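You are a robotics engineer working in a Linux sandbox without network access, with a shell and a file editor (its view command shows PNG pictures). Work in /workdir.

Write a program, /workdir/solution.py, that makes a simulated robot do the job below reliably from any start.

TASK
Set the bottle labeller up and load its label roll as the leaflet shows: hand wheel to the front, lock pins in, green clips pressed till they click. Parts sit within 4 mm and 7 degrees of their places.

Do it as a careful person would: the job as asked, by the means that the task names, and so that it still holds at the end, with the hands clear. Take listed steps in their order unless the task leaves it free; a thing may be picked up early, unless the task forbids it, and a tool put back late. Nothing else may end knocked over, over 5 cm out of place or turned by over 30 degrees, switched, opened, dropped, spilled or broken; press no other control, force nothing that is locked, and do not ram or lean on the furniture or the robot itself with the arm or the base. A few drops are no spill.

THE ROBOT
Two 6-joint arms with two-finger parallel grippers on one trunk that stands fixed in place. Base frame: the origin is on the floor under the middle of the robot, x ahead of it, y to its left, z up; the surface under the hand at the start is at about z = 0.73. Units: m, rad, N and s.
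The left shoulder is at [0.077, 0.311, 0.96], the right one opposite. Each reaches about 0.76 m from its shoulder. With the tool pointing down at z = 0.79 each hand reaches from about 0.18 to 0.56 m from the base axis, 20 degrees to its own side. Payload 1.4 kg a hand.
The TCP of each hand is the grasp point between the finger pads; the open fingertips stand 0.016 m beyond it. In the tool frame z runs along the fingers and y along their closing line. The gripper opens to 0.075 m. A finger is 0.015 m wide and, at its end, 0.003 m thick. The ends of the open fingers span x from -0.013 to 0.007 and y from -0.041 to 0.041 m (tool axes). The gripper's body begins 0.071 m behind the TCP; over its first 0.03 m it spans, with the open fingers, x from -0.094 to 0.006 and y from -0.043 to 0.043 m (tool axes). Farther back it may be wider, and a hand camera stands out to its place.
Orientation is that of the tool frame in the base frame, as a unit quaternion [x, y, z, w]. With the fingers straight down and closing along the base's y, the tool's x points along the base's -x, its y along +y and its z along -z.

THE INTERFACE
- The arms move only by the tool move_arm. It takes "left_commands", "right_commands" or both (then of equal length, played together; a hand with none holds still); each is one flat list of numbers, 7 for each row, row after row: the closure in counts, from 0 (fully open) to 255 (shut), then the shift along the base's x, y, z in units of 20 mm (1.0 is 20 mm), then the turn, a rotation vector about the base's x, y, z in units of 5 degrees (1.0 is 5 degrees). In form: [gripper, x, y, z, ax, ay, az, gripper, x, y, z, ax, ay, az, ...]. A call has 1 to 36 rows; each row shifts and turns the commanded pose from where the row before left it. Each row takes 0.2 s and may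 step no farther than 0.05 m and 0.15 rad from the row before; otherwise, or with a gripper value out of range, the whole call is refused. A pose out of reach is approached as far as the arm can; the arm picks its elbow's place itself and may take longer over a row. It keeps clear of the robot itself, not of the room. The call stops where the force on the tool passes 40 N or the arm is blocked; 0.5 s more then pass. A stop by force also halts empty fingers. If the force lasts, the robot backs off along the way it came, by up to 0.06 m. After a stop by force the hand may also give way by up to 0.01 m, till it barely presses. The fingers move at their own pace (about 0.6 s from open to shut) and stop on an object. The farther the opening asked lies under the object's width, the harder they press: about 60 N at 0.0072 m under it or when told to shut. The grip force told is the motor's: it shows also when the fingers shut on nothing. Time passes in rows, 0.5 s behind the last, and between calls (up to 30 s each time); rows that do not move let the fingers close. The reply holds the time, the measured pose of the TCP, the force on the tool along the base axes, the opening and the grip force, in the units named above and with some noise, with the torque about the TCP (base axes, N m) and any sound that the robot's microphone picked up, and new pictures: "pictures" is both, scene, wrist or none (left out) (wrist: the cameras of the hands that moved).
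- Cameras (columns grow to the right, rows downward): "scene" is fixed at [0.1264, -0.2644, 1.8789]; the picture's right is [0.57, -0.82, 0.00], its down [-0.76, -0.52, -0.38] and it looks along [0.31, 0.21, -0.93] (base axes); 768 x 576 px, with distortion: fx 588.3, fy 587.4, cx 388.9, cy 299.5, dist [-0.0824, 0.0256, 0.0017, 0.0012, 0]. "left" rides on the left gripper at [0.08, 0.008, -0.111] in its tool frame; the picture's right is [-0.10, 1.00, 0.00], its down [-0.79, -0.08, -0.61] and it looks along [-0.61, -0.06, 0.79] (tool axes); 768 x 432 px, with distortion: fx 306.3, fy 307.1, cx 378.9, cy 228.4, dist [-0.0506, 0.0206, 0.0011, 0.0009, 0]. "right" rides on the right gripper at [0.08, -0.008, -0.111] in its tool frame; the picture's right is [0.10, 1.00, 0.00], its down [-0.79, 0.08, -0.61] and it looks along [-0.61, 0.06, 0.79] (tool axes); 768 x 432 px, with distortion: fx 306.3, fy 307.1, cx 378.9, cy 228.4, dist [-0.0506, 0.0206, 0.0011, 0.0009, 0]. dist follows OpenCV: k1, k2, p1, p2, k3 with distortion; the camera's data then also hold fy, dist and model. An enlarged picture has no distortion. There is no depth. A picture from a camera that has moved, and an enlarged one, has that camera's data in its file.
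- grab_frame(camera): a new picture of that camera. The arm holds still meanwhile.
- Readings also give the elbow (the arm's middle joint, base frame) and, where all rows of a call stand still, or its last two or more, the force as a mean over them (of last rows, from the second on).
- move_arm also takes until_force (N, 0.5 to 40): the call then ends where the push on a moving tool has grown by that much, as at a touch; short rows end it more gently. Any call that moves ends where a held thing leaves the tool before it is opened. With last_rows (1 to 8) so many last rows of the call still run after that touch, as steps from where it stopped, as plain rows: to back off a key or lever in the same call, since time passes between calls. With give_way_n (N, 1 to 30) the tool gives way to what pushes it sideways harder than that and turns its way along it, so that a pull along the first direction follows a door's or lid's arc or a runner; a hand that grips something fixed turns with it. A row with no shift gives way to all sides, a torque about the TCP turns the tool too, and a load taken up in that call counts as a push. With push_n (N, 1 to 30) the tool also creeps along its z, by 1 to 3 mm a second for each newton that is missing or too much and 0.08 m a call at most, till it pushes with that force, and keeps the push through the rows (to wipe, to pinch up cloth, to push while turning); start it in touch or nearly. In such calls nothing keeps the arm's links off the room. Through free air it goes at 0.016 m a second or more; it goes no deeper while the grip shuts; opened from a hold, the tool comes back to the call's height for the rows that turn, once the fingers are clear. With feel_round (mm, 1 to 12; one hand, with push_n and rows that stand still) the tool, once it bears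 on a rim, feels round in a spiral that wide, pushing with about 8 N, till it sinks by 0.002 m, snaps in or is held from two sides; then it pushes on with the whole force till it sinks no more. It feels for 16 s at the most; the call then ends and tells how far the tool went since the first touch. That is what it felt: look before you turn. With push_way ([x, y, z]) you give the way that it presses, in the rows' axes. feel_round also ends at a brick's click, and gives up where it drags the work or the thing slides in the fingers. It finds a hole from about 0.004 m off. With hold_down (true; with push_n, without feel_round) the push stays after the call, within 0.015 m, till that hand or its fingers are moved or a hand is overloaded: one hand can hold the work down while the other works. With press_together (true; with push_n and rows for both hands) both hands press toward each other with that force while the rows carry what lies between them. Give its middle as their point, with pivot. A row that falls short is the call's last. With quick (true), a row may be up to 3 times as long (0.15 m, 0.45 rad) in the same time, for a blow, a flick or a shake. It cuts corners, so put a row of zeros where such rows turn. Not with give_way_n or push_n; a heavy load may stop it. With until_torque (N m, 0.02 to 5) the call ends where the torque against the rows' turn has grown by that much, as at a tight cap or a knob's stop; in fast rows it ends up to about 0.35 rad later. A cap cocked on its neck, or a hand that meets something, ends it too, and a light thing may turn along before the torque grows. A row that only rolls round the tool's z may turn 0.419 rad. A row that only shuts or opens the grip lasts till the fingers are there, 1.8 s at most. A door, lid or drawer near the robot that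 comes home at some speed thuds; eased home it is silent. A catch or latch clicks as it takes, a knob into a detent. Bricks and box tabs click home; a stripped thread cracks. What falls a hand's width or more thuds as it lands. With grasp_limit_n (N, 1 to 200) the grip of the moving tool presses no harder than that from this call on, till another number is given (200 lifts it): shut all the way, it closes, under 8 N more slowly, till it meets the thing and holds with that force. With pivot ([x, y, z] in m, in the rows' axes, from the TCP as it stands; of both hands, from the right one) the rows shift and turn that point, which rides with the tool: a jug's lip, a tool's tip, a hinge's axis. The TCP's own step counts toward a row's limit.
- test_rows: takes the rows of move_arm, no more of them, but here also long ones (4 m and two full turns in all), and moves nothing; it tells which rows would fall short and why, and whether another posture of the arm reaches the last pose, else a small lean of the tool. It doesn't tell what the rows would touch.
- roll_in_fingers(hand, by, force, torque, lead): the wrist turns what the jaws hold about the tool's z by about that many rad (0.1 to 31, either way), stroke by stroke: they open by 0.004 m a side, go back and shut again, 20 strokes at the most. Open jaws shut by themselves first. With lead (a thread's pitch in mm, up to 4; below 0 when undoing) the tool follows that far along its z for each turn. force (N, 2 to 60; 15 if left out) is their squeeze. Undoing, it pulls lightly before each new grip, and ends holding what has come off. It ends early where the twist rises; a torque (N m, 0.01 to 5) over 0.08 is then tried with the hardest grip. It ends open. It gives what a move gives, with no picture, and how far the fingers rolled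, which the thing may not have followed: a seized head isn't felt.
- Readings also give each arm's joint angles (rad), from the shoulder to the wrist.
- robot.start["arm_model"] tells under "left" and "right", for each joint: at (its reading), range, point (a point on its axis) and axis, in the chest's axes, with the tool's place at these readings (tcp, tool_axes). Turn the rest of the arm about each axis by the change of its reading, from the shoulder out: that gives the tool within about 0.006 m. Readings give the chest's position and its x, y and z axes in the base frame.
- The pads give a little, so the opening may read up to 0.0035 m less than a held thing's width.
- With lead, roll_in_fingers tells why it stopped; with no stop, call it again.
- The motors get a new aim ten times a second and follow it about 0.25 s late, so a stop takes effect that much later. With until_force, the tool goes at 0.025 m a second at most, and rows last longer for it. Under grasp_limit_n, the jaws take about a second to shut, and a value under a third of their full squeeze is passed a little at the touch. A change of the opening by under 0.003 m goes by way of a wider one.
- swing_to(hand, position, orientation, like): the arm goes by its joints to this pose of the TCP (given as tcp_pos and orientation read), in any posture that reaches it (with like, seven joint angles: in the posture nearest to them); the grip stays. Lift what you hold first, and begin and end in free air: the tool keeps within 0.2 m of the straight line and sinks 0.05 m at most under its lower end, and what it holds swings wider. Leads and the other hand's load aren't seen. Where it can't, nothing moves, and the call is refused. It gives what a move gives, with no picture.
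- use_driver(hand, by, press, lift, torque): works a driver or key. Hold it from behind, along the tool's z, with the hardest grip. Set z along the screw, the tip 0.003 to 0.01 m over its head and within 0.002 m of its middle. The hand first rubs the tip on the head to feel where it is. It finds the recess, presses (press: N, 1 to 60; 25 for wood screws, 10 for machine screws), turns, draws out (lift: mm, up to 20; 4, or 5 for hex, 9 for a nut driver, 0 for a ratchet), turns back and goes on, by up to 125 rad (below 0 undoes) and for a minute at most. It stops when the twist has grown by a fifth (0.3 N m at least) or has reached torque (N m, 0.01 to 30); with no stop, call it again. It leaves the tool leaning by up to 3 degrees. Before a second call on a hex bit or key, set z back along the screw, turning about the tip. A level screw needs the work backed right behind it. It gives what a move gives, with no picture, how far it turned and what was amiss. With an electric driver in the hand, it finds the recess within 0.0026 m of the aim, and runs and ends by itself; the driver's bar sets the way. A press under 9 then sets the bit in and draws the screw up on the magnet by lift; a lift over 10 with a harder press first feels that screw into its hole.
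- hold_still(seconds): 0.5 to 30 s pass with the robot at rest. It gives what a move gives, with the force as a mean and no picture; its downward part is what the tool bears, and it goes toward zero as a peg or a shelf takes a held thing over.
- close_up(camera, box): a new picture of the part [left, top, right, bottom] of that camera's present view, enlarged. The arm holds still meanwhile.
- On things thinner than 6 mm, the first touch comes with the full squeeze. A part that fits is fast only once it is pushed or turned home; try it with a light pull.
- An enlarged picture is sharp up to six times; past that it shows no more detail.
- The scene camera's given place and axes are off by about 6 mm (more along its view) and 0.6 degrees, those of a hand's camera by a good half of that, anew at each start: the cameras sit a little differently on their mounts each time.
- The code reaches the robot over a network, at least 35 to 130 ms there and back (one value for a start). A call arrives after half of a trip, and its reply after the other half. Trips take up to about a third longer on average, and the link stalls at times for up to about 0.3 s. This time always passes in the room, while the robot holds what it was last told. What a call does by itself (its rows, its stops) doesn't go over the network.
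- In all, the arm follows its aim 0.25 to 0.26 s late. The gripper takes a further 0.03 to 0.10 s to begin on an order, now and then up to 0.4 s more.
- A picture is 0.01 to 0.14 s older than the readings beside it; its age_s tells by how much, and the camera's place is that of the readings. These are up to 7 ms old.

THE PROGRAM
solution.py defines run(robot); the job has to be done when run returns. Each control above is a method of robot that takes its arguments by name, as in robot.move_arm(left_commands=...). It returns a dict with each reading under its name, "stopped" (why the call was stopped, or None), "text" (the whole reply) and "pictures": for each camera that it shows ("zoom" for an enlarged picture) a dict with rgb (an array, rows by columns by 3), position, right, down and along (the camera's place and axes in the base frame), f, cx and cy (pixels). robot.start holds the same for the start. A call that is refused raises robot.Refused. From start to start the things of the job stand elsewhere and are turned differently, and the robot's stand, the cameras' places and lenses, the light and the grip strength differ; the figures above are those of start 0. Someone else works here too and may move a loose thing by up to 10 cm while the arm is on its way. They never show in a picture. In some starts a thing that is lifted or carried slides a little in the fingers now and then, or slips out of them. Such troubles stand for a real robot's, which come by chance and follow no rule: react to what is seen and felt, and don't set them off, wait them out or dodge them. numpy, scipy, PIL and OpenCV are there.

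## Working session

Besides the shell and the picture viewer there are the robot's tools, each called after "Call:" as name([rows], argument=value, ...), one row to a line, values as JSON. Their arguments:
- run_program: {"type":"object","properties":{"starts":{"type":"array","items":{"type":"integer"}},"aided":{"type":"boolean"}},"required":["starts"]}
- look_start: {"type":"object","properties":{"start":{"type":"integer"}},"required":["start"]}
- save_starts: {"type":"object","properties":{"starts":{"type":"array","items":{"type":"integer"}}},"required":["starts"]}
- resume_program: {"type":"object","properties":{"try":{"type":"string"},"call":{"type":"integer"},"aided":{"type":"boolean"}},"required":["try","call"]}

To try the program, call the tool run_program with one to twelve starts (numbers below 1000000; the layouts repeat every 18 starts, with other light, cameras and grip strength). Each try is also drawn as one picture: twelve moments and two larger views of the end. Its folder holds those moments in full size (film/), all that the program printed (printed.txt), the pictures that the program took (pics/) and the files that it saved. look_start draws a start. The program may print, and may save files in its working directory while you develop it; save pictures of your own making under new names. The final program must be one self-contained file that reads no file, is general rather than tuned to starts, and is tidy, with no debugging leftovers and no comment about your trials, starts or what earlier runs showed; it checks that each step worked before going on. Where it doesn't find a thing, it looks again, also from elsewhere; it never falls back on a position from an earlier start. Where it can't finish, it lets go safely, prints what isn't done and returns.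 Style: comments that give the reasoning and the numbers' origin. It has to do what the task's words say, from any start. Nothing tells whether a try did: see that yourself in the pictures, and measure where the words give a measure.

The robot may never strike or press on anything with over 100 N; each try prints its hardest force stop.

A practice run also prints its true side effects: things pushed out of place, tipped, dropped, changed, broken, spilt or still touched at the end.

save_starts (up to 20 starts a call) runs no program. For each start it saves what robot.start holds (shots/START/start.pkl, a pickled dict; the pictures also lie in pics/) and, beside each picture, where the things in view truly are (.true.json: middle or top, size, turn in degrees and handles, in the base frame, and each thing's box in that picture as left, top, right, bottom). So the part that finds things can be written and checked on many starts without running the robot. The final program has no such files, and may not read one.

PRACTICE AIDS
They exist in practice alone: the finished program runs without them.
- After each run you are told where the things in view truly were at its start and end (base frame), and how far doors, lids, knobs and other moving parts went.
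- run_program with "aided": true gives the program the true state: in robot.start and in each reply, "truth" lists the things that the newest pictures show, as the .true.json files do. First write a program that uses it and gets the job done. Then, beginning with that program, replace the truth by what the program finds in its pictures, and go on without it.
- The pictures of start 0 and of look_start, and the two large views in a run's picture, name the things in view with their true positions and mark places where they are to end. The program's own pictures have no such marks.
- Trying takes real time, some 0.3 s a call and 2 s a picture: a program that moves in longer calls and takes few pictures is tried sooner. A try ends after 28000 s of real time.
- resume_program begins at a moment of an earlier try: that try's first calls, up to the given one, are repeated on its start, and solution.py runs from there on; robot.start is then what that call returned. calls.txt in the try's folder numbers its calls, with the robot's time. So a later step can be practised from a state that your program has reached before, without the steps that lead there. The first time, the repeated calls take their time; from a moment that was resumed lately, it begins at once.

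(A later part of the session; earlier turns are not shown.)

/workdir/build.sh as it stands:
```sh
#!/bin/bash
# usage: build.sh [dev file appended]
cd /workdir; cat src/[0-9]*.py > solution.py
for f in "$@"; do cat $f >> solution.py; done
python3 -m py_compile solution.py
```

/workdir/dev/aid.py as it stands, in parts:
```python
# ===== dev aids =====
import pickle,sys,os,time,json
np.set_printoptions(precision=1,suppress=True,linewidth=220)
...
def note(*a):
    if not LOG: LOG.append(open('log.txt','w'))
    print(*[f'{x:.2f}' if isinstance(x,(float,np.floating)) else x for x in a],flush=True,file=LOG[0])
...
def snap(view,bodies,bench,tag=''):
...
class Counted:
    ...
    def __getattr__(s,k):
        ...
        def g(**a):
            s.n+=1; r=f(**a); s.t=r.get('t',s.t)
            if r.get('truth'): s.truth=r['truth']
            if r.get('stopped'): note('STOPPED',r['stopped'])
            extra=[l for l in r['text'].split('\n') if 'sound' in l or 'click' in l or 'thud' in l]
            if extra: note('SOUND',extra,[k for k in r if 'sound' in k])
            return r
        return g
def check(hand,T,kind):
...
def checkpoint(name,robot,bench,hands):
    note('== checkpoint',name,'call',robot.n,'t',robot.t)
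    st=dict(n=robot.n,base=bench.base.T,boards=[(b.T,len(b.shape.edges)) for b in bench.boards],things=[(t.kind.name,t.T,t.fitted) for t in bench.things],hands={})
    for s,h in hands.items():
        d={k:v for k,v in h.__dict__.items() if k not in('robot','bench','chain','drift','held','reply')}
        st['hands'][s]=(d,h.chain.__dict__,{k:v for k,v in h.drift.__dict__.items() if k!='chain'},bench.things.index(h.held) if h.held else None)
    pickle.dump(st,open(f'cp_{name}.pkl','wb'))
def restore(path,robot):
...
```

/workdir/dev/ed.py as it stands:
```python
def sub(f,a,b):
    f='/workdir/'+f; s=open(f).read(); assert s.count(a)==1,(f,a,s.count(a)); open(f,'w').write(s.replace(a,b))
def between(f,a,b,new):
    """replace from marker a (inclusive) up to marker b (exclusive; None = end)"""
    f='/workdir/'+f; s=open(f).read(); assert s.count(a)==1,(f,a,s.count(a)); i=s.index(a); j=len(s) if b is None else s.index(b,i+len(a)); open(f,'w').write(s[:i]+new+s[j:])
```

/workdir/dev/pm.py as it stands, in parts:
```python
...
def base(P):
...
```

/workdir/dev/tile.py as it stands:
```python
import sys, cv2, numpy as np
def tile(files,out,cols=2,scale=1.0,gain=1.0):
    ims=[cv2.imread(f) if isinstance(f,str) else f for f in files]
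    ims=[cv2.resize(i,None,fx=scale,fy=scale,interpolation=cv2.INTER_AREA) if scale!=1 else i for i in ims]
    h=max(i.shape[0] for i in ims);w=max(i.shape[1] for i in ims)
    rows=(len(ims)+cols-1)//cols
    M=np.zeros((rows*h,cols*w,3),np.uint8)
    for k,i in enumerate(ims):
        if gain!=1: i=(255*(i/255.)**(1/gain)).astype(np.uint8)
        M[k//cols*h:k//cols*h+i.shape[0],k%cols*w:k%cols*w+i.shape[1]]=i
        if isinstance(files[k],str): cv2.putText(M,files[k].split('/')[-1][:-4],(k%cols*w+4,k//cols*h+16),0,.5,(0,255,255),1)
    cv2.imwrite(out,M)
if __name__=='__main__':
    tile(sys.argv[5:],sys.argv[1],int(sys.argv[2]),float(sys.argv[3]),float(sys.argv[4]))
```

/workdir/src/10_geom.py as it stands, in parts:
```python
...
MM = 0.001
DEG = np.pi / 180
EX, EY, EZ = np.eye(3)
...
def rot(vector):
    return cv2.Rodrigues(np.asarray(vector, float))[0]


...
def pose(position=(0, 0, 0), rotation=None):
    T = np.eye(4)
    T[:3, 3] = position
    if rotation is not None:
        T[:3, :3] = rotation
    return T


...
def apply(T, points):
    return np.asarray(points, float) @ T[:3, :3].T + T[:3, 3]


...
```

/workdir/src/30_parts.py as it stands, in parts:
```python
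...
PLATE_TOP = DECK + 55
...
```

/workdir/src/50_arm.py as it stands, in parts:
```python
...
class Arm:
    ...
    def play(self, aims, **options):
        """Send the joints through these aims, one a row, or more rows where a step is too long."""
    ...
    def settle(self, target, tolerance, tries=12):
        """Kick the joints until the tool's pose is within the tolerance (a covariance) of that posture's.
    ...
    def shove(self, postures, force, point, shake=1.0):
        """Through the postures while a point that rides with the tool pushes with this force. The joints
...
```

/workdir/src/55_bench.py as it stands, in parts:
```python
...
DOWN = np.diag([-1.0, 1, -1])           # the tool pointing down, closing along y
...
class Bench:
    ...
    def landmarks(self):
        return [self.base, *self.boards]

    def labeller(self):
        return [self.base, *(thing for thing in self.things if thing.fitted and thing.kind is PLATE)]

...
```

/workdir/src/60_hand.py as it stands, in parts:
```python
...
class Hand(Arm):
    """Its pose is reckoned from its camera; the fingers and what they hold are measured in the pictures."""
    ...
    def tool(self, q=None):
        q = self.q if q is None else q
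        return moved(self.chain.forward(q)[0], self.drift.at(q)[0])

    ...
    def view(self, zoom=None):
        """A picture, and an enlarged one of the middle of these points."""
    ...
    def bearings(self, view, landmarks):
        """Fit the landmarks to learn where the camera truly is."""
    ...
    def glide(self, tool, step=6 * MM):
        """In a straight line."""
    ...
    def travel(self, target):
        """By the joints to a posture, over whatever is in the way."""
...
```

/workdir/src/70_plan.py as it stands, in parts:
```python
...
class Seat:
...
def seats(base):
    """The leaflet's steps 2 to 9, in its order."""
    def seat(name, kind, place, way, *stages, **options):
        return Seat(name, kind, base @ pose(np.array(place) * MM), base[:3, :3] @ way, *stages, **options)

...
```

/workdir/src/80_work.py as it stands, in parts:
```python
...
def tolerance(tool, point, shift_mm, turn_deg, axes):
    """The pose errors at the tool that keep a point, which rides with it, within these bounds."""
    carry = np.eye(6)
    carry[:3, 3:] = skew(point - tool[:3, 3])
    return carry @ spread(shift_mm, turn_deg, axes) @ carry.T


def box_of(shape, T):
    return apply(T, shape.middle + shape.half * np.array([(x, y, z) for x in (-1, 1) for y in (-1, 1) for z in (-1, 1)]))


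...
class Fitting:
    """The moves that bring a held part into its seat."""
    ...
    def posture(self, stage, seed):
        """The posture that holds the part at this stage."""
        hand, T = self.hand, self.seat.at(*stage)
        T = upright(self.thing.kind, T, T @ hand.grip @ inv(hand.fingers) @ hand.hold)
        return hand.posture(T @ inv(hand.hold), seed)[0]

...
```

View /workdir/pics/t.png

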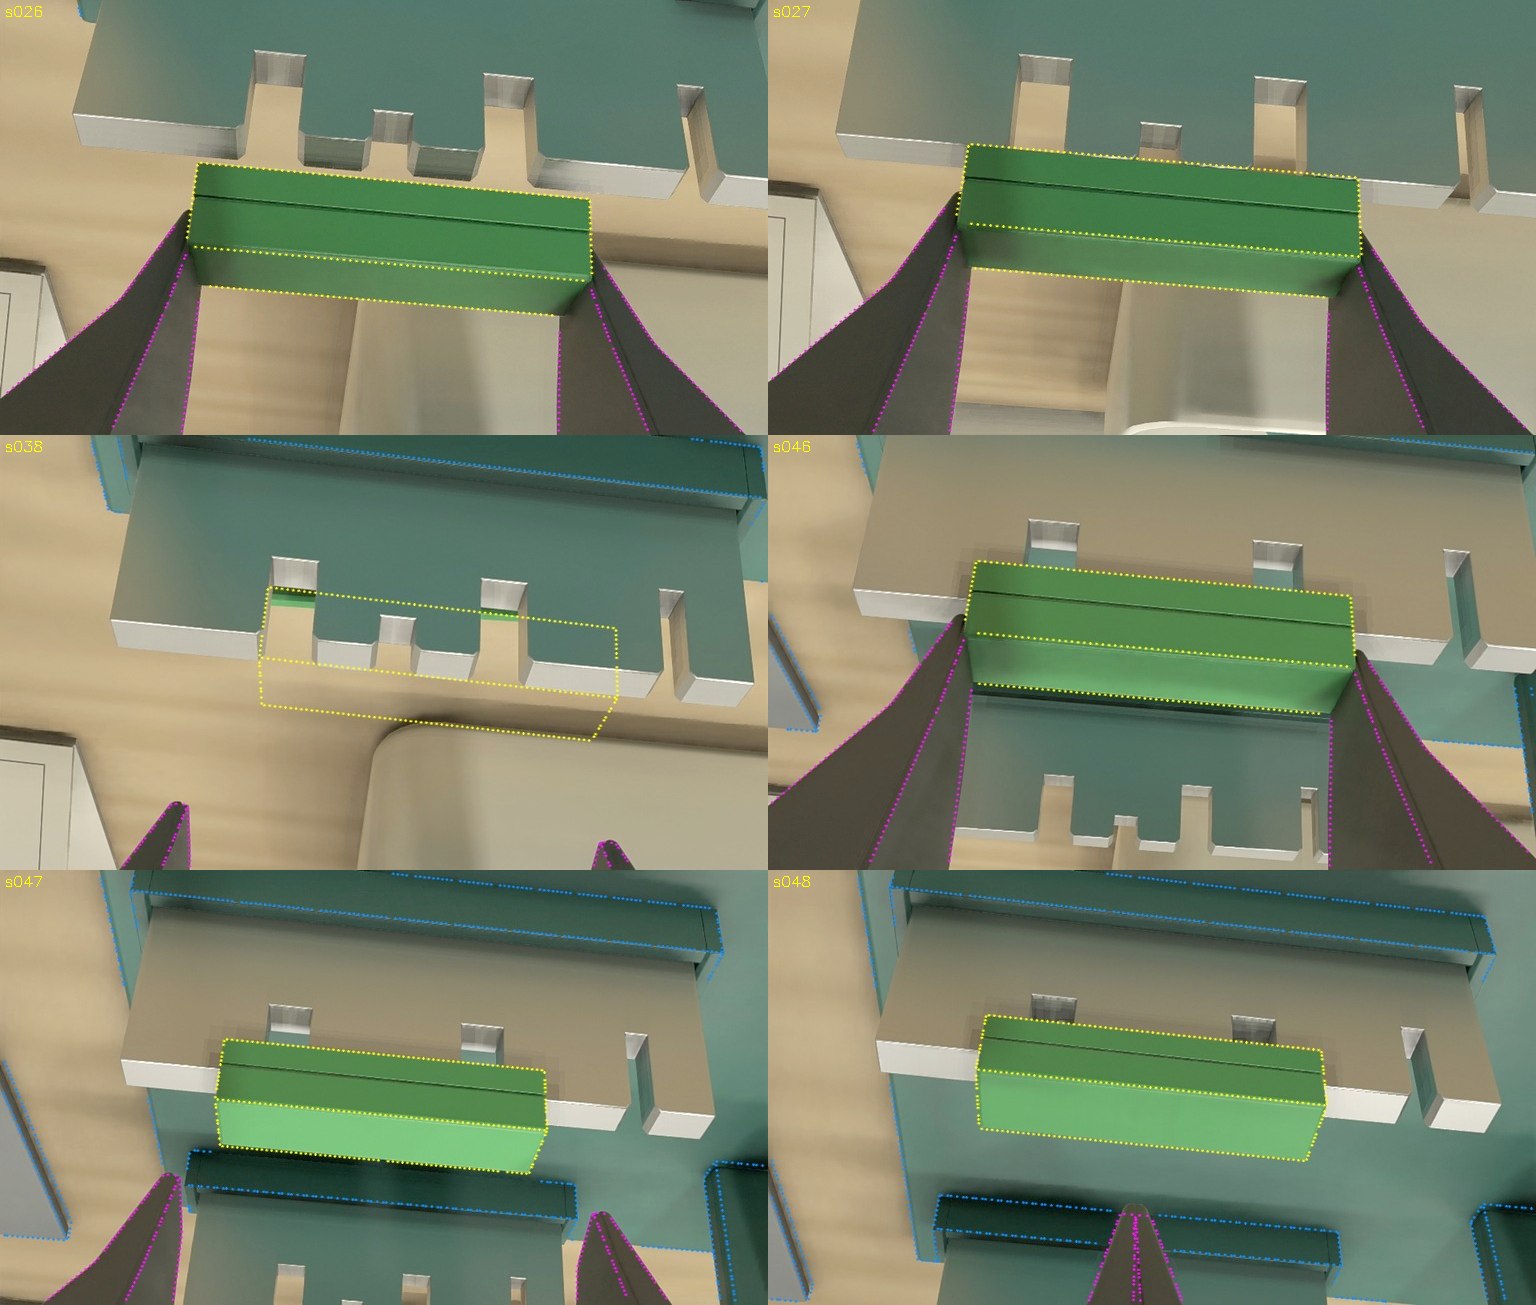

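```bash
cd /workdir; tail -22 runs/019_start0/calls.txt | cut -c1-260; ls runs/019_start0 | grep -v "^s0" | xargs; grep -i -l -E "click|sound|thud" runs/*/calls.txt runs/*/printed.txt | head
```

```text
396 406.9 s grab_frame
397 407.0 s close_up
398 409.2 s move_arm
399 411.5 s move_arm
400 411.6 s grab_frame
401 411.6 s close_up
402 414.3 s move_arm
403 414.3 s grab_frame
404 414.4 s close_up
405 416.4 s move_arm
406 418.0 s move_arm
407 419.3 s move_arm
408 420.7 s move_arm
409 422.1 s move_arm
410 423.4 s move_arm
411 424.8 s move_arm
412 426.1 s move_arm
413 427.5 s move_arm
414 428.9 s move_arm
415 431.0 s move_arm
416 431.1 s grab_frame
417 431.1 s close_up
calls.txt cp_p0.pkl cp_p1.pkl cp_p5.pkl cp_p6.pkl cp_t0.pkl cp_t1.pkl cp_t5.pkl cp_t6.pkl film film.png log.txt pics printed.txt solution.py
```

```bash
cd /workdir; cat > dev/e3.py <<'E'
def run(robot):
    robot,b,H=restore('/workdir/runs/019_start0/cp_t6.pkl',robot); h=H['right']; S=seats(b.base.T); seat=S[6]; thing=h.held
    Fitting(h,seat).run(); checkpoint('r6',robot,b,H)
    def tr():
        h.view(); note('clip',[t['centre'] for t in robot.truth if 'clip' in t['name']])
    tr()
    R = seat.goal[:3, :3] @ rot(-EY * 20 * DEG) @ DOWN
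    tip = apply(h.fingers, (6 * MM, 0, 16 * MM))
    top = apply(thing.T, (0, 0, 7.4*MM))
    over=lambda height: pose(top + height * EZ - R @ tip, R)
    h.closure = 255
    h.glide(over(22 * MM))
    h.bearings(h.view(box_of(thing.shape, thing.T)), b.labeller())
    h.glide(over(8 * MM))
    h.settle(h.posture(over(8 * MM), h.q)[0], tolerance(over(0), top, (1.5, 3, 3), 3, seat.goal[:3, :3]))
    h.shove(np.linspace(h.q, h.posture(over(0), h.q)[0], 4), -1.5 * EZ, top, shake=0)
    q=h.q.copy()
    for force in (3, 6, 9, 12, 16, 20, 25,30):
        push=h.J.T @ np.r_[-force*EZ, np.cross(top - h.T[:3, 3], -force*EZ)] / h.STIFFNESS
        h.play([q+h.sag+push]*2)
        note('press', force, h.reply['right_force'], (apply(h.tool(), tip) - top) / MM, (h.q-q)*1e3, push*1e3, [k for k in h.reply if not k.startswith(('left','right'))])
        note([l for l in h.reply['text'].split('\n') if not l.startswith(('left','right'))])
        v=h.view(box_of(thing.shape, thing.T)); snap(v,[],b); note('clip',[t['centre'] for t in robot.truth if 'clip' in t['name']])
    h.play(np.linspace(h.aim, h.q + h.sag, 4))
    h.glide(over(30 * MM)); tr()
_run=run
def run(robot):
    try: _run(robot)
    except Exception:
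        import traceback; note(traceback.format_exc())
E
./build.sh dev/aid.py dev/e3.py
```

```text
(no output)
```

Call:
resume_program(try="019_start0", call=367, aided=true)

```text
start 0: the program ran to its end; ended at 428 s after 64 calls; force stops 0; side effects: none; picture: runs/020_start0/film.png
truly, at the start (base frame, m): yellow guide disc middle [0.345, 0.457, 0.772], turned -91.0 degrees; yellow guide disc middle [0.425, 0.456, 0.772], turned -91.0 degrees; label roll middle [0.363, 0.352, 0.766], turned -91.0 degrees; blue take-up spool middle [0.585, 0.304, 0.755], turned 19.0 degrees; red lock pin middle [0.535, 0.479, 0.77], turned -91.0 degrees; red lock pin middle [0.535, 0.424, 0.77], turned -91.0 degrees; side plate middle [0.5, -0.28, 0.765], turned -90.0 degrees; side plate middle [0.558, -0.28, 0.765], turned -90.0 degrees; orange drive roller middle [0.391, -0.275, 0.755], turned -85.0 degrees; black roller middle [0.392, -0.386, 0.744], turned 110.0 degrees; white peel plate middle [0.38, -0.173, 0.756], turned -90.0 degrees; green axle clip middle [0.5, -0.177, 0.745], turned -90.0 degrees; green axle clip middle [0.558, -0.177, 0.745], turned -90.0 degrees; reel board middle [0.449, 0.406, 0.748], turned -91.0 degrees; pink cleaning cloth middle [0.38, 0.673, 0.755]; roller board middle [0.44, -0.245, 0.74], turned -90.0 degrees
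truly, at the end (base frame, m): yellow guide disc middle [0.345, 0.457, 0.772], turned -91.0 degrees; yellow guide disc middle [0.425, 0.456, 0.772], turned -91.0 degrees; label roll middle [0.363, 0.352, 0.766], turned -91.0 degrees; blue take-up spool middle [0.585, 0.304, 0.755], turned 19.0 degrees; red lock pin middle [0.535, 0.479, 0.77], turned -91.0 degrees; red lock pin middle [0.535, 0.424, 0.77], turned -91.0 degrees; side plate middle [0.526, -0.02, 0.767], turned -90.0 degrees; side plate middle [0.414, -0.02, 0.767], turned -90.0 degrees; orange drive roller middle [0.391, -0.275, 0.755], turned -85.0 degrees; black roller middle [0.392, -0.386, 0.744], turned 110.0 degrees; white peel plate middle [0.38, -0.173, 0.756], turned -90.0 degrees; green axle clip middle [0.554, -0.027, 0.747], turned -87.0 degrees; green axle clip middle [0.414, -0.028, 0.797], turned -90.0 degrees; labeller base middle [0.47, 0.075, 0.782], turned -90.0 degrees; roller board middle [0.44, -0.245, 0.74], turned -90.0 degrees; reel board middle [0.449, 0.406, 0.748], turned -91.0 degrees
```

```bash
cd /workdir; grep -v -E "^(held|bearings|fingers|line|sight)" runs/020_start0/log.txt | tail -42 | sed -e 's/  */ /g' | cut -c1-330
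```

```text
shoved 0 0 0 [-0.4 0.9 4.7 0.6 0.1 0.2]
shoved 0 0 0 [-1.4 0.8 3. 0.3 0.3 0.4]
 snap 4
 truth-est [-0.3 -0.1 0. ] elbow 1.76
seen [ 0.3 -0.9 4.5 0.9 -4.8 0.6]
 snap 5
FINAL front clip [ 0.7 -0.1 2.3 0.1 -0. 0.4]
== checkpoint r6 call 396 t 406.50
clip [[0.554, -0.027, 0.747], [0.414, -0.028, 0.798]]
press 3 [-2.0, -2.0, 2.2] [-5.3 -2.6 -0. ] [-1.2 -0.5 -0.2 1.1 -2.3 -1.9] [ 0. 16. 9.8 8.5 -2.3 -0. ] ['stopped', 'text', 't', 'chest position', 'chest axes', 'truth', 'pictures']
['t: 416.0', 'chest position: [-0.0001, 0.0001, 0.9601]', 'chest axes: [[1.0, 0.0, 0.0], [0.0, 1.0, 0.0], [0.0, 0.0, 1.0]]']
 snap 6
clip [[0.554, -0.027, 0.747], [0.414, -0.028, 0.797]]
press 6 [0.3, 0.1, 4.2] [-5.6 -2.6 -0.4] [-0.7 0.1 0.1 1.1 -2.5 -1.9] [ 0. 32. 19.5 17. -4.2 -0.1] ['stopped', 'text', 't', 'chest position', 'chest axes', 'truth', 'pictures']
['t: 417.2', 'chest position: [-0.0001, 0.0001, 0.9601]', 'chest axes: [[1.0, 0.0, 0.0001], [0.0, 1.0, 0.0], [-0.0001, 0.0, 1.0]]']
 snap 7
clip [[0.554, -0.027, 0.747], [0.414, -0.028, 0.797]]
press 9 [-2.1, -0.5, 7.3] [-6.4 -2.2 -1.1] [ 1.4 1.6 0.3 1.4 -1.8 -2.1] [ 0. 48. 29.3 25.5 -6.5 -0.1] ['stopped', 'text', 't', 'chest position', 'chest axes', 'truth', 'pictures']
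['t: 418.3', 'chest position: [-0.0002, 0.0001, 0.9601]', 'chest axes: [[1.0, 0.0, 0.0001], [0.0, 1.0, 0.0], [-0.0001, 0.0, 1.0]]']
 snap 8
clip [[0.554, -0.027, 0.747], [0.414, -0.028, 0.797]]
press 12 [-1.2, 0.2, 10.3] [-6.6 -2.6 -1.3] [ 0. 1.8 0.9 2.1 -4. -1.9] [ 0. 64. 39. 33.8 -9.8 0.1] ['stopped', 'text', 't', 'chest position', 'chest axes', 'truth', 'pictures']
['t: 419.4', 'chest position: [-0.0002, 0.0001, 0.9601]', 'chest axes: [[1.0, 0.0, 0.0001], [0.0, 1.0, 0.0], [-0.0001, 0.0, 1.0]]']
 snap 9
clip [[0.554, -0.027, 0.747], [0.414, -0.028, 0.797]]
press 16 [-1.4, -1.5, 11.7] [-7.4 -2.6 -2.4] [ 2. 3.9 1.5 2.6 -2. -2. ] [ 0. 85.3 52. 45.2 -12.1 -0.2] ['stopped', 'text', 't', 'chest position', 'chest axes', 'truth', 'pictures']
['t: 420.6', 'chest position: [-0.0003, 0.0001, 0.9601]', 'chest axes: [[1.0, 0.0, 0.0002], [0.0, 1.0, 0.0], [-0.0002, 0.0, 1.0]]']
 snap 10
clip [[0.554, -0.027, 0.747], [0.414, -0.028, 0.797]]
press 20 [-1.7, -1.1, 18.0] [-7.8 -3.2 -3. ] [ 0.7 5.5 1.1 4.4 -4.3 -3.9] [ 0. 106.7 64.9 56.1 -16.9 0.1] ['stopped', 'text', 't', 'chest position', 'chest axes', 'truth', 'pictures']
['t: 421.7', 'chest position: [-0.0003, 0.0001, 0.9601]', 'chest axes: [[1.0, 0.0, 0.0003], [0.0, 1.0, 0.0], [-0.0003, 0.0, 1.0]]']
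 snap 11
clip [[0.554, -0.027, 0.747], [0.414, -0.028, 0.797]]
press 25 [-3.1, -1.8, 23.3] [-9.2 -3.4 -3.9] [ 2.3 7. 1.5 7.5 -4.1 -3.9] [ 0. 133.4 81. 69.7 -19.7 -0.2] ['stopped', 'text', 't', 'chest position', 'chest axes', 'truth', 'pictures']
['t: 422.9', 'chest position: [-0.0004, 0.0001, 0.9601]', 'chest axes: [[1.0, 0.0, 0.0003], [0.0, 1.0, 0.0], [-0.0003, 0.0, 1.0]]']
 snap 12
clip [[0.554, -0.027, 0.747], [0.414, -0.028, 0.797]]
press 30 [-2.8, 0.0, 26.8] [-12.7 -6.6 -10.1] [ 0.5 17.7 8.4 9.6 -6.2 -3.9] [ 0. 160. 97. 83.2 -25.8 -0. ] ['stopped', 'text', 't', 'chest position', 'chest axes', 'truth', 'pictures']
['t: 424.0', 'chest position: [-0.0004, 0.0001, 0.9601]', 'chest axes: [[1.0, 0.0, 0.0004], [0.0, 1.0, 0.0], [-0.0004, 0.0, 1.0]]']
 snap 13
clip [[0.554, -0.027, 0.747], [0.413, -0.028, 0.797]]
clip [[0.554, -0.027, 0.747], [0.414, -0.028, 0.797]]
```

```bash
cd /workdir; R=runs/020_start0; ls $R/pics | tail -22 | xargs; python3 dev/tile.py pics/t.png 2 1.0 1.2 $R/s006.jpg $R/s009.jpg $R/s012.jpg $R/s013.jpg
```

```text
459_right.json 459_right.png 460_zoom.json 460_zoom.png 462_right.json 462_right.png 463_zoom.json 463_zoom.png 465_right.json 465_right.png 466_zoom.json 466_zoom.png 468_right.json 468_right.png 469_zoom.json 469_zoom.png 471_right.json 471_right.png 472_zoom.json 472_zoom.png 475_right.json 475_right.png
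```

View /workdir/pics/t.png

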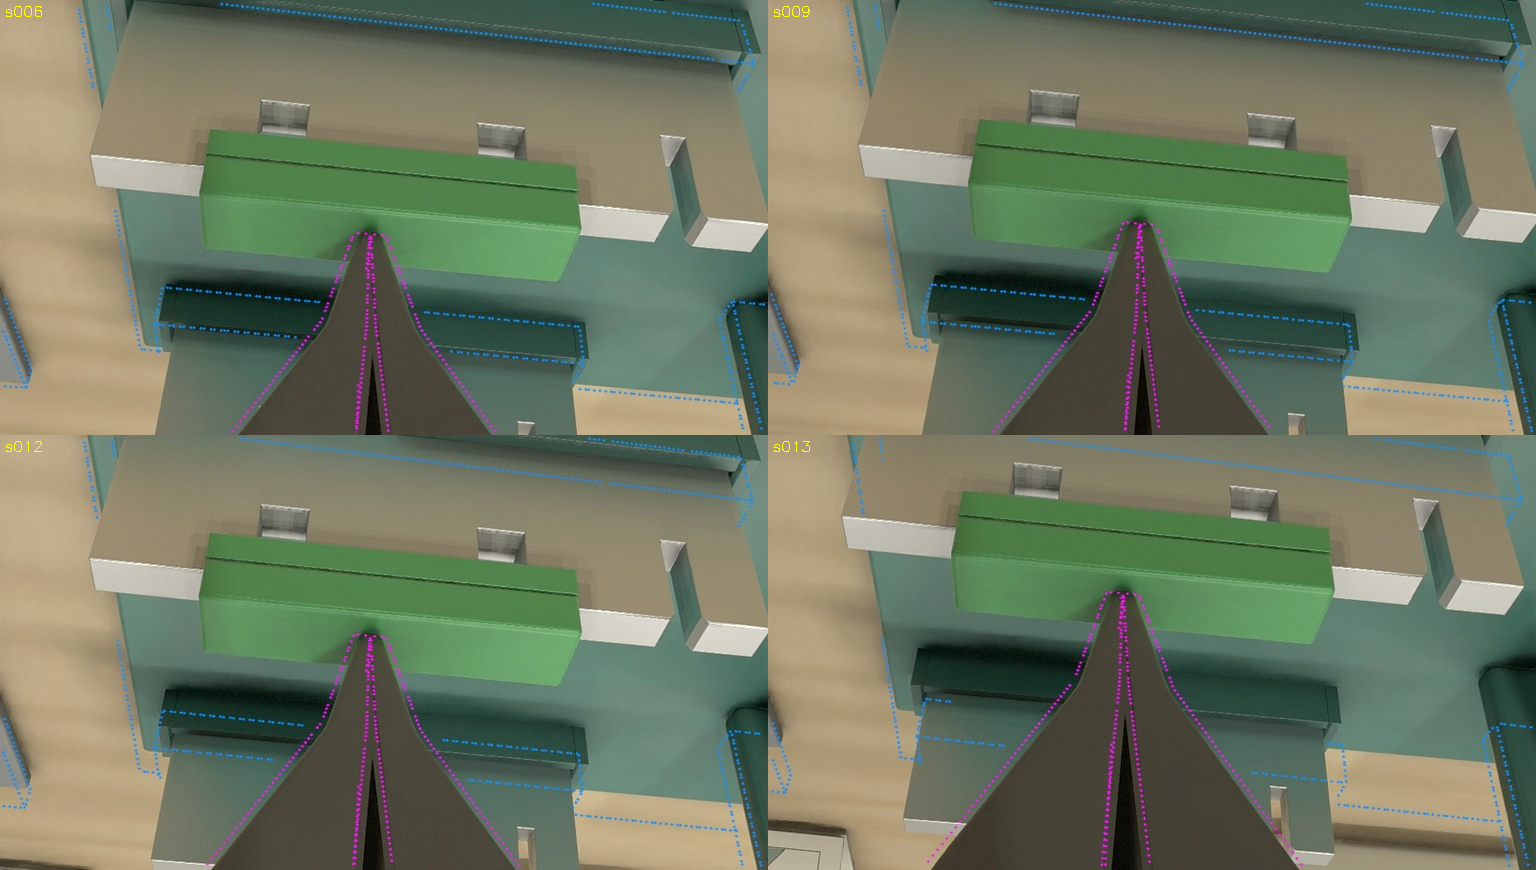

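```bash
cd /workdir; PYTHONPATH=dev python3 - <<'E'
from ed import *
sub('dev/aid.py',"""            extra=[l for l in r['text'].split('\\n') if 'sound' in l or 'click' in l or 'thud' in l]
            if extra: note('SOUND',extra,[k for k in r if 'sound' in k])
""","""            extra=[l for l in r['text'].split('\\n') if k=='move_arm' and not re.match(r'(t:|chest|stopped|(left|right)_(tcp_pos|orientation|force|moment|finger_gap|gripper_force|joint angles|elbow):)',l)]
            if extra: note('EXTRA',extra,[k for k in r if not k.startswith(('left','right','chest'))])
""")
sub('dev/aid.py',"import pickle,sys,os,time,json","import pickle,sys,os,time,json,re")
sub('dev/e3.py',"for force in (3, 6, 9, 12, 16, 20, 25,30):","for force in (3, 9, 16):")
sub('dev/e3.py',"top = apply(thing.T, (0, 0, 7.4*MM))","top = apply(thing.T, (3*MM, 0, 7.4*MM))")
E
./build.sh dev/aid.py dev/e3.py
```

```text
(no output)
```

Call:
resume_program(try="019_start0", call=367, aided=true)

```text
start 0: the program ran to its end; ended at 429 s after 55 calls; force stops 0; side effects: none; picture: runs/021_start0/film.png
truly, at the start (base frame, m): yellow guide disc middle [0.345, 0.457, 0.772], turned -91.0 degrees; yellow guide disc middle [0.425, 0.456, 0.772], turned -91.0 degrees; label roll middle [0.363, 0.352, 0.766], turned -91.0 degrees; blue take-up spool middle [0.585, 0.304, 0.755], turned 19.0 degrees; red lock pin middle [0.535, 0.479, 0.77], turned -91.0 degrees; red lock pin middle [0.535, 0.424, 0.77], turned -91.0 degrees; side plate middle [0.5, -0.28, 0.765], turned -90.0 degrees; side plate middle [0.558, -0.28, 0.765], turned -90.0 degrees; orange drive roller middle [0.391, -0.275, 0.755], turned -85.0 degrees; black roller middle [0.392, -0.386, 0.744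], turned 110.0 degrees; white peel plate middle [0.38, -0.173, 0.756], turned -90.0 degrees; green axle clip middle [0.5, -0.177, 0.745], turned -90.0 degrees; green axle clip middle [0.558, -0.177, 0.745], turned -90.0 degrees; reel board middle [0.449, 0.406, 0.748], turned -91.0 degrees; pink cleaning cloth middle [0.38, 0.673, 0.755]; roller board middle [0.44, -0.245, 0.74], turned -90.0 degrees
truly, at the end (base frame, m): yellow guide disc middle [0.345, 0.457, 0.772], turned -91.0 degrees; yellow guide disc middle [0.425, 0.456, 0.772], turned -91.0 degrees; label roll middle [0.363, 0.352, 0.766], turned -91.0 degrees; blue take-up spool middle [0.585, 0.304, 0.755], turned 19.0 degrees; red lock pin middle [0.535, 0.479, 0.77], turned -91.0 degrees; red lock pin middle [0.535, 0.424, 0.77], turned -91.0 degrees; side plate middle [0.526, -0.02, 0.767], turned -90.0 degrees; side plate middle [0.414, -0.02, 0.767], turned -90.0 degrees; orange drive roller middle [0.391, -0.275, 0.755], turned -85.0 degrees; black roller middle [0.392, -0.386, 0.744], turned 110.0 degrees; white peel plate middle [0.38, -0.173, 0.756], turned -90.0 degrees; green axle clip middle [0.554, -0.027, 0.747], turned -87.0 degrees; green axle clip middle [0.414, -0.028, 0.797], turned -90.0 degrees; labeller base middle [0.47, 0.075, 0.782], turned -90.0 degrees; roller board middle [0.44, -0.245, 0.74], turned -90.0 degrees; reel board middle [0.449, 0.406, 0.748], turned -91.0 degrees
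```

```bash
cd /workdir; grep -v -E "^(held|bearings|fingers|line|sight)" runs/021_start0/log.txt | tail -42 | sed -e 's/  */ /g' | cut -c1-200
```

```text
EXTRA ["right joints allow a turn about the tool's z of: [1.396, -2.793]"] ['stopped', 'text', 't', 'truth', 'pictures']
EXTRA ["right joints allow a turn about the tool's z of: [1.396, -2.793]"] ['stopped', 'text', 't', 'truth', 'pictures']
engaged [ 4.2 -1.1 4.9 -0.5 8.5 -0.2]
EXTRA ["right joints allow a turn about the tool's z of: [1.396, -2.793]"] ['stopped', 'text', 't', 'truth', 'pictures']
shoved 3 -8 8 [-3.5 2. 6.6 0.8 6.8 0.3]
EXTRA ["right joints allow a turn about the tool's z of: [1.396, -2.793]"] ['stopped', 'text', 't', 'truth', 'pictures']
shoved 0 0 0 [-1.4 1.8 4.7 0.6 -0.2 0.3]
EXTRA ["right joints allow a turn about the tool's z of: [1.396, -2.793]"] ['stopped', 'text', 't', 'truth', 'pictures']
shoved 0 0 0 [-0.7 -1. 2.9 0.4 0.1 0.1]
EXTRA ["right joints allow a turn about the tool's z of: [1.396, -2.793]"] ['stopped', 'text', 't', 'truth', 'pictures']
 snap 4
 truth-est [-0.7 0.6 -0.3] elbow 1.77
seen [-0.4 -0.6 4.8 1.1 -4.4 0.9]
EXTRA ['left_mean force: [0.01, -0.21, 0.42]', 'right_mean force: [-0.47, -0.25, -0.88]', "right joints allow a turn about the tool's z of: [1.396, -2.793]"] ['stopped', 'text', 't', 'truth', 'picture
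EXTRA ["right joints allow a turn about the tool's z of: [1.396, -2.793]"] ['stopped', 'text', 't', 'truth', 'pictures']
 snap 5
FINAL front clip [ 1. -0.2 2.3 0. -0.1 0.1]
== checkpoint r6 call 402 t 412.60
clip [[0.554, -0.027, 0.747], [0.414, -0.028, 0.798]]
EXTRA ["right joints allow a turn about the tool's z of: [1.396, -2.793]"] ['stopped', 'text', 't', 'truth', 'pictures']
EXTRA ["right joints allow a turn about the tool's z of: [1.396, -2.793]"] ['stopped', 'text', 't', 'truth', 'pictures']
EXTRA ["right joints allow a turn about the tool's z of: [1.396, -2.793]"] ['stopped', 'text', 't', 'truth', 'pictures']
EXTRA ["right joints allow a turn about the tool's z of: [1.396, -2.793]"] ['stopped', 'text', 't', 'truth', 'pictures']
EXTRA ["right joints allow a turn about the tool's z of: [1.396, -2.793]", 'heard: snap'] ['stopped', 'text', 't', 'heard', 'truth', 'pictures']
EXTRA ["right joints allow a turn about the tool's z of: [1.396, -2.793]"] ['stopped', 'text', 't', 'truth', 'pictures']
press 3 [0.2, -0.2, 2.8] [-4.5 -1.8 -0.3] [ 2.3 -1.1 -0.1 0.5 -2.1 -2. ] [ 0. 16.1 9.8 8.8 -2. -0.1] ['stopped', 'text', 't', 'chest position', 'chest axes', 'truth', 'pictures']
['t: 422.4', 'chest position: [-0.0001, 0.0001, 0.9601]', 'chest axes: [[1.0, 0.0, 0.0001], [0.0, 1.0, 0.0], [-0.0001, 0.0, 1.0]]']
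 snap 6
clip [[0.554, -0.027, 0.747], [0.415, -0.028, 0.797]]
EXTRA ["right joints allow a turn about the tool's z of: [1.396, -2.793]"] ['stopped', 'text', 't', 'truth', 'pictures']
press 9 [1.6, 1.5, 5.9] [-5.1 -2.4 -1.1] [ 2.1 0.4 0.5 1.9 -2. -2. ] [ 0. 48.3 29.4 26.5 -6.9 -0. ] ['stopped', 'text', 't', 'chest position', 'chest axes', 'truth', 'pictures']
['t: 423.6', 'chest position: [-0.0002, 0.0001, 0.9601]', 'chest axes: [[1.0, 0.0, 0.0001], [0.0, 1.0, 0.0], [-0.0001, 0.0, 1.0]]']
 snap 7
clip [[0.554, -0.027, 0.747], [0.415, -0.028, 0.797]]
EXTRA ["right joints allow a turn about the tool's z of: [1.396, -2.793]"] ['stopped', 'text', 't', 'truth', 'pictures']
press 16 [-1.3, 0.8, 13.3] [-5.9 -3.1 -2.4] [ 1.4 2.7 1.6 2.7 -3.8 -4.1] [ 0. 85.8 52.3 47. -12.1 -0.2] ['stopped', 'text', 't', 'chest position', 'chest axes', 'truth', 'pictures']
['t: 424.7', 'chest position: [-0.0003, 0.0001, 0.9601]', 'chest axes: [[1.0, 0.0, 0.0002], [0.0, 1.0, 0.0], [-0.0002, 0.0, 1.0]]']
 snap 8
clip [[0.554, -0.027, 0.747], [0.414, -0.028, 0.797]]
EXTRA ["right joints allow a turn about the tool's z of: [1.396, -2.793]"] ['stopped', 'text', 't', 'truth', 'pictures']
EXTRA ["right joints allow a turn about the tool's z of: [1.396, -2.793]"] ['stopped', 'text', 't', 'truth', 'pictures']
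clip [[0.554, -0.027, 0.747], [0.414, -0.028, 0.797]]
```

```bash
cd /workdir; cat runs/01[678]*/printed.txt runs/019*/log.txt | python3 -c "
import sys,re,collections,numpy as np
D=collections.defaultdict(list); last=''
for l in sys.stdin:
    m=re.match(r'sight ([a-z ]+) ([0-9.]+) (\d+)',l)
    if m: D['s '+m[1]].append(float(m[2])); last=m[1]
    m=re.match(r'held ([0-9.]+) (\d+)',l)
    if m: D['h '+last].append(float(m[1]))
    m=re.match(r'(bearings|fingers) ([0-9.]+)',l)
    if m: D[m[1]].append(float(m[2]))
for k,v in sorted(D.items()): print(k,len(v),np.sort(v)[:5],np.median(v))
"
```

```text
bearings 449 [0.   0.   0.   0.55 0.56] 0.82
fingers 143 [0.62 0.72 0.74 0.76 0.77] 0.94
h black roller 43 [0.52 0.52 0.79 0.8  0.81] 0.85
h green clip 41 [0.94 0.96 0.97 0.97 0.97] 0.98
h guide disc 33 [0.64 0.68 0.68 0.68 0.71] 0.92
h label roll 10 [0.74 0.77 0.91 0.91 0.92] 0.9299999999999999
h lock pin 32 [0.48 0.57 0.67 0.67 0.7 ] 0.92
h orange roller 48 [0.41 0.68 0.77 0.78 0.78] 0.805
h peel plate 28 [0.85 0.85 0.86 0.87 0.88] 0.91
h side plate 102 [0.67 0.67 0.68 0.69 0.73] 0.89
h spool 11 [0.73 0.77 0.92 0.94 0.94] 0.94
s black roller 14 [0.46 0.8  0.81 0.83 0.84] 0.845
s green clip 18 [0.3  0.45 0.46 0.5  0.97] 0.98
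s guide disc 15 [0.89 0.93 0.94 0.94 0.95] 0.97
s label roll 7 [0.24 0.93 0.96 0.97 0.97] 0.97
s lock pin 9 [0.3  0.74 0.92 0.92 0.93] 0.93
s orange roller 11 [0.28 0.37 0.78 0.81 0.81] 0.82
s peel plate 9 [0.96 0.96 0.97 0.97 0.98] 0.98
s side plate 54 [0.79 0.82 0.82 0.84 0.84] 0.88
s spool 6 [0.89 0.89 0.92 0.96 0.96] 0.94
```

```bash
cd /workdir; PYTHONPATH=dev python3 - <<'E'
from ed import *
sub('dev/aid.py',"""            extra=[l for l in r['text'].split('\\n') if k=='move_arm' and not re.match(r'(t:|chest|stopped|(left|right)_(tcp_pos|orientation|force|moment|finger_gap|gripper_force|joint angles|elbow):)',l)]
            if extra: note('EXTRA',extra,[k for k in r if not k.startswith(('left','right','chest'))])
""","""            if r.get('heard'): note('HEARD',repr(r['heard']))
""")
sub('src/55_bench.py',"return [self.base, *self.boards]","return [self.base, *self.boards] if self.base else []")
E
cat > dev/e4.py <<'E'
def run(robot):
    b=Bench(); H={s:Hand(robot,s,b) for s in ('left','right')}; L=[]
    for s,sg in (('right',-1),('left',1)):
        h=H[s]
        for y in (0.14,0.40):
            h.travel(h.posture(pose((0.27,sg*y,0.96),rot(-EY*12*DEG)@DOWN))[0])
            r=robot.grab_frame(camera=s); L.append((s,h.reply,r))
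    pickle.dump((robot.start,L),open('log.pkl','wb'))
E
./build.sh dev/aid.py dev/e4.py
```

```text
(no output)
```

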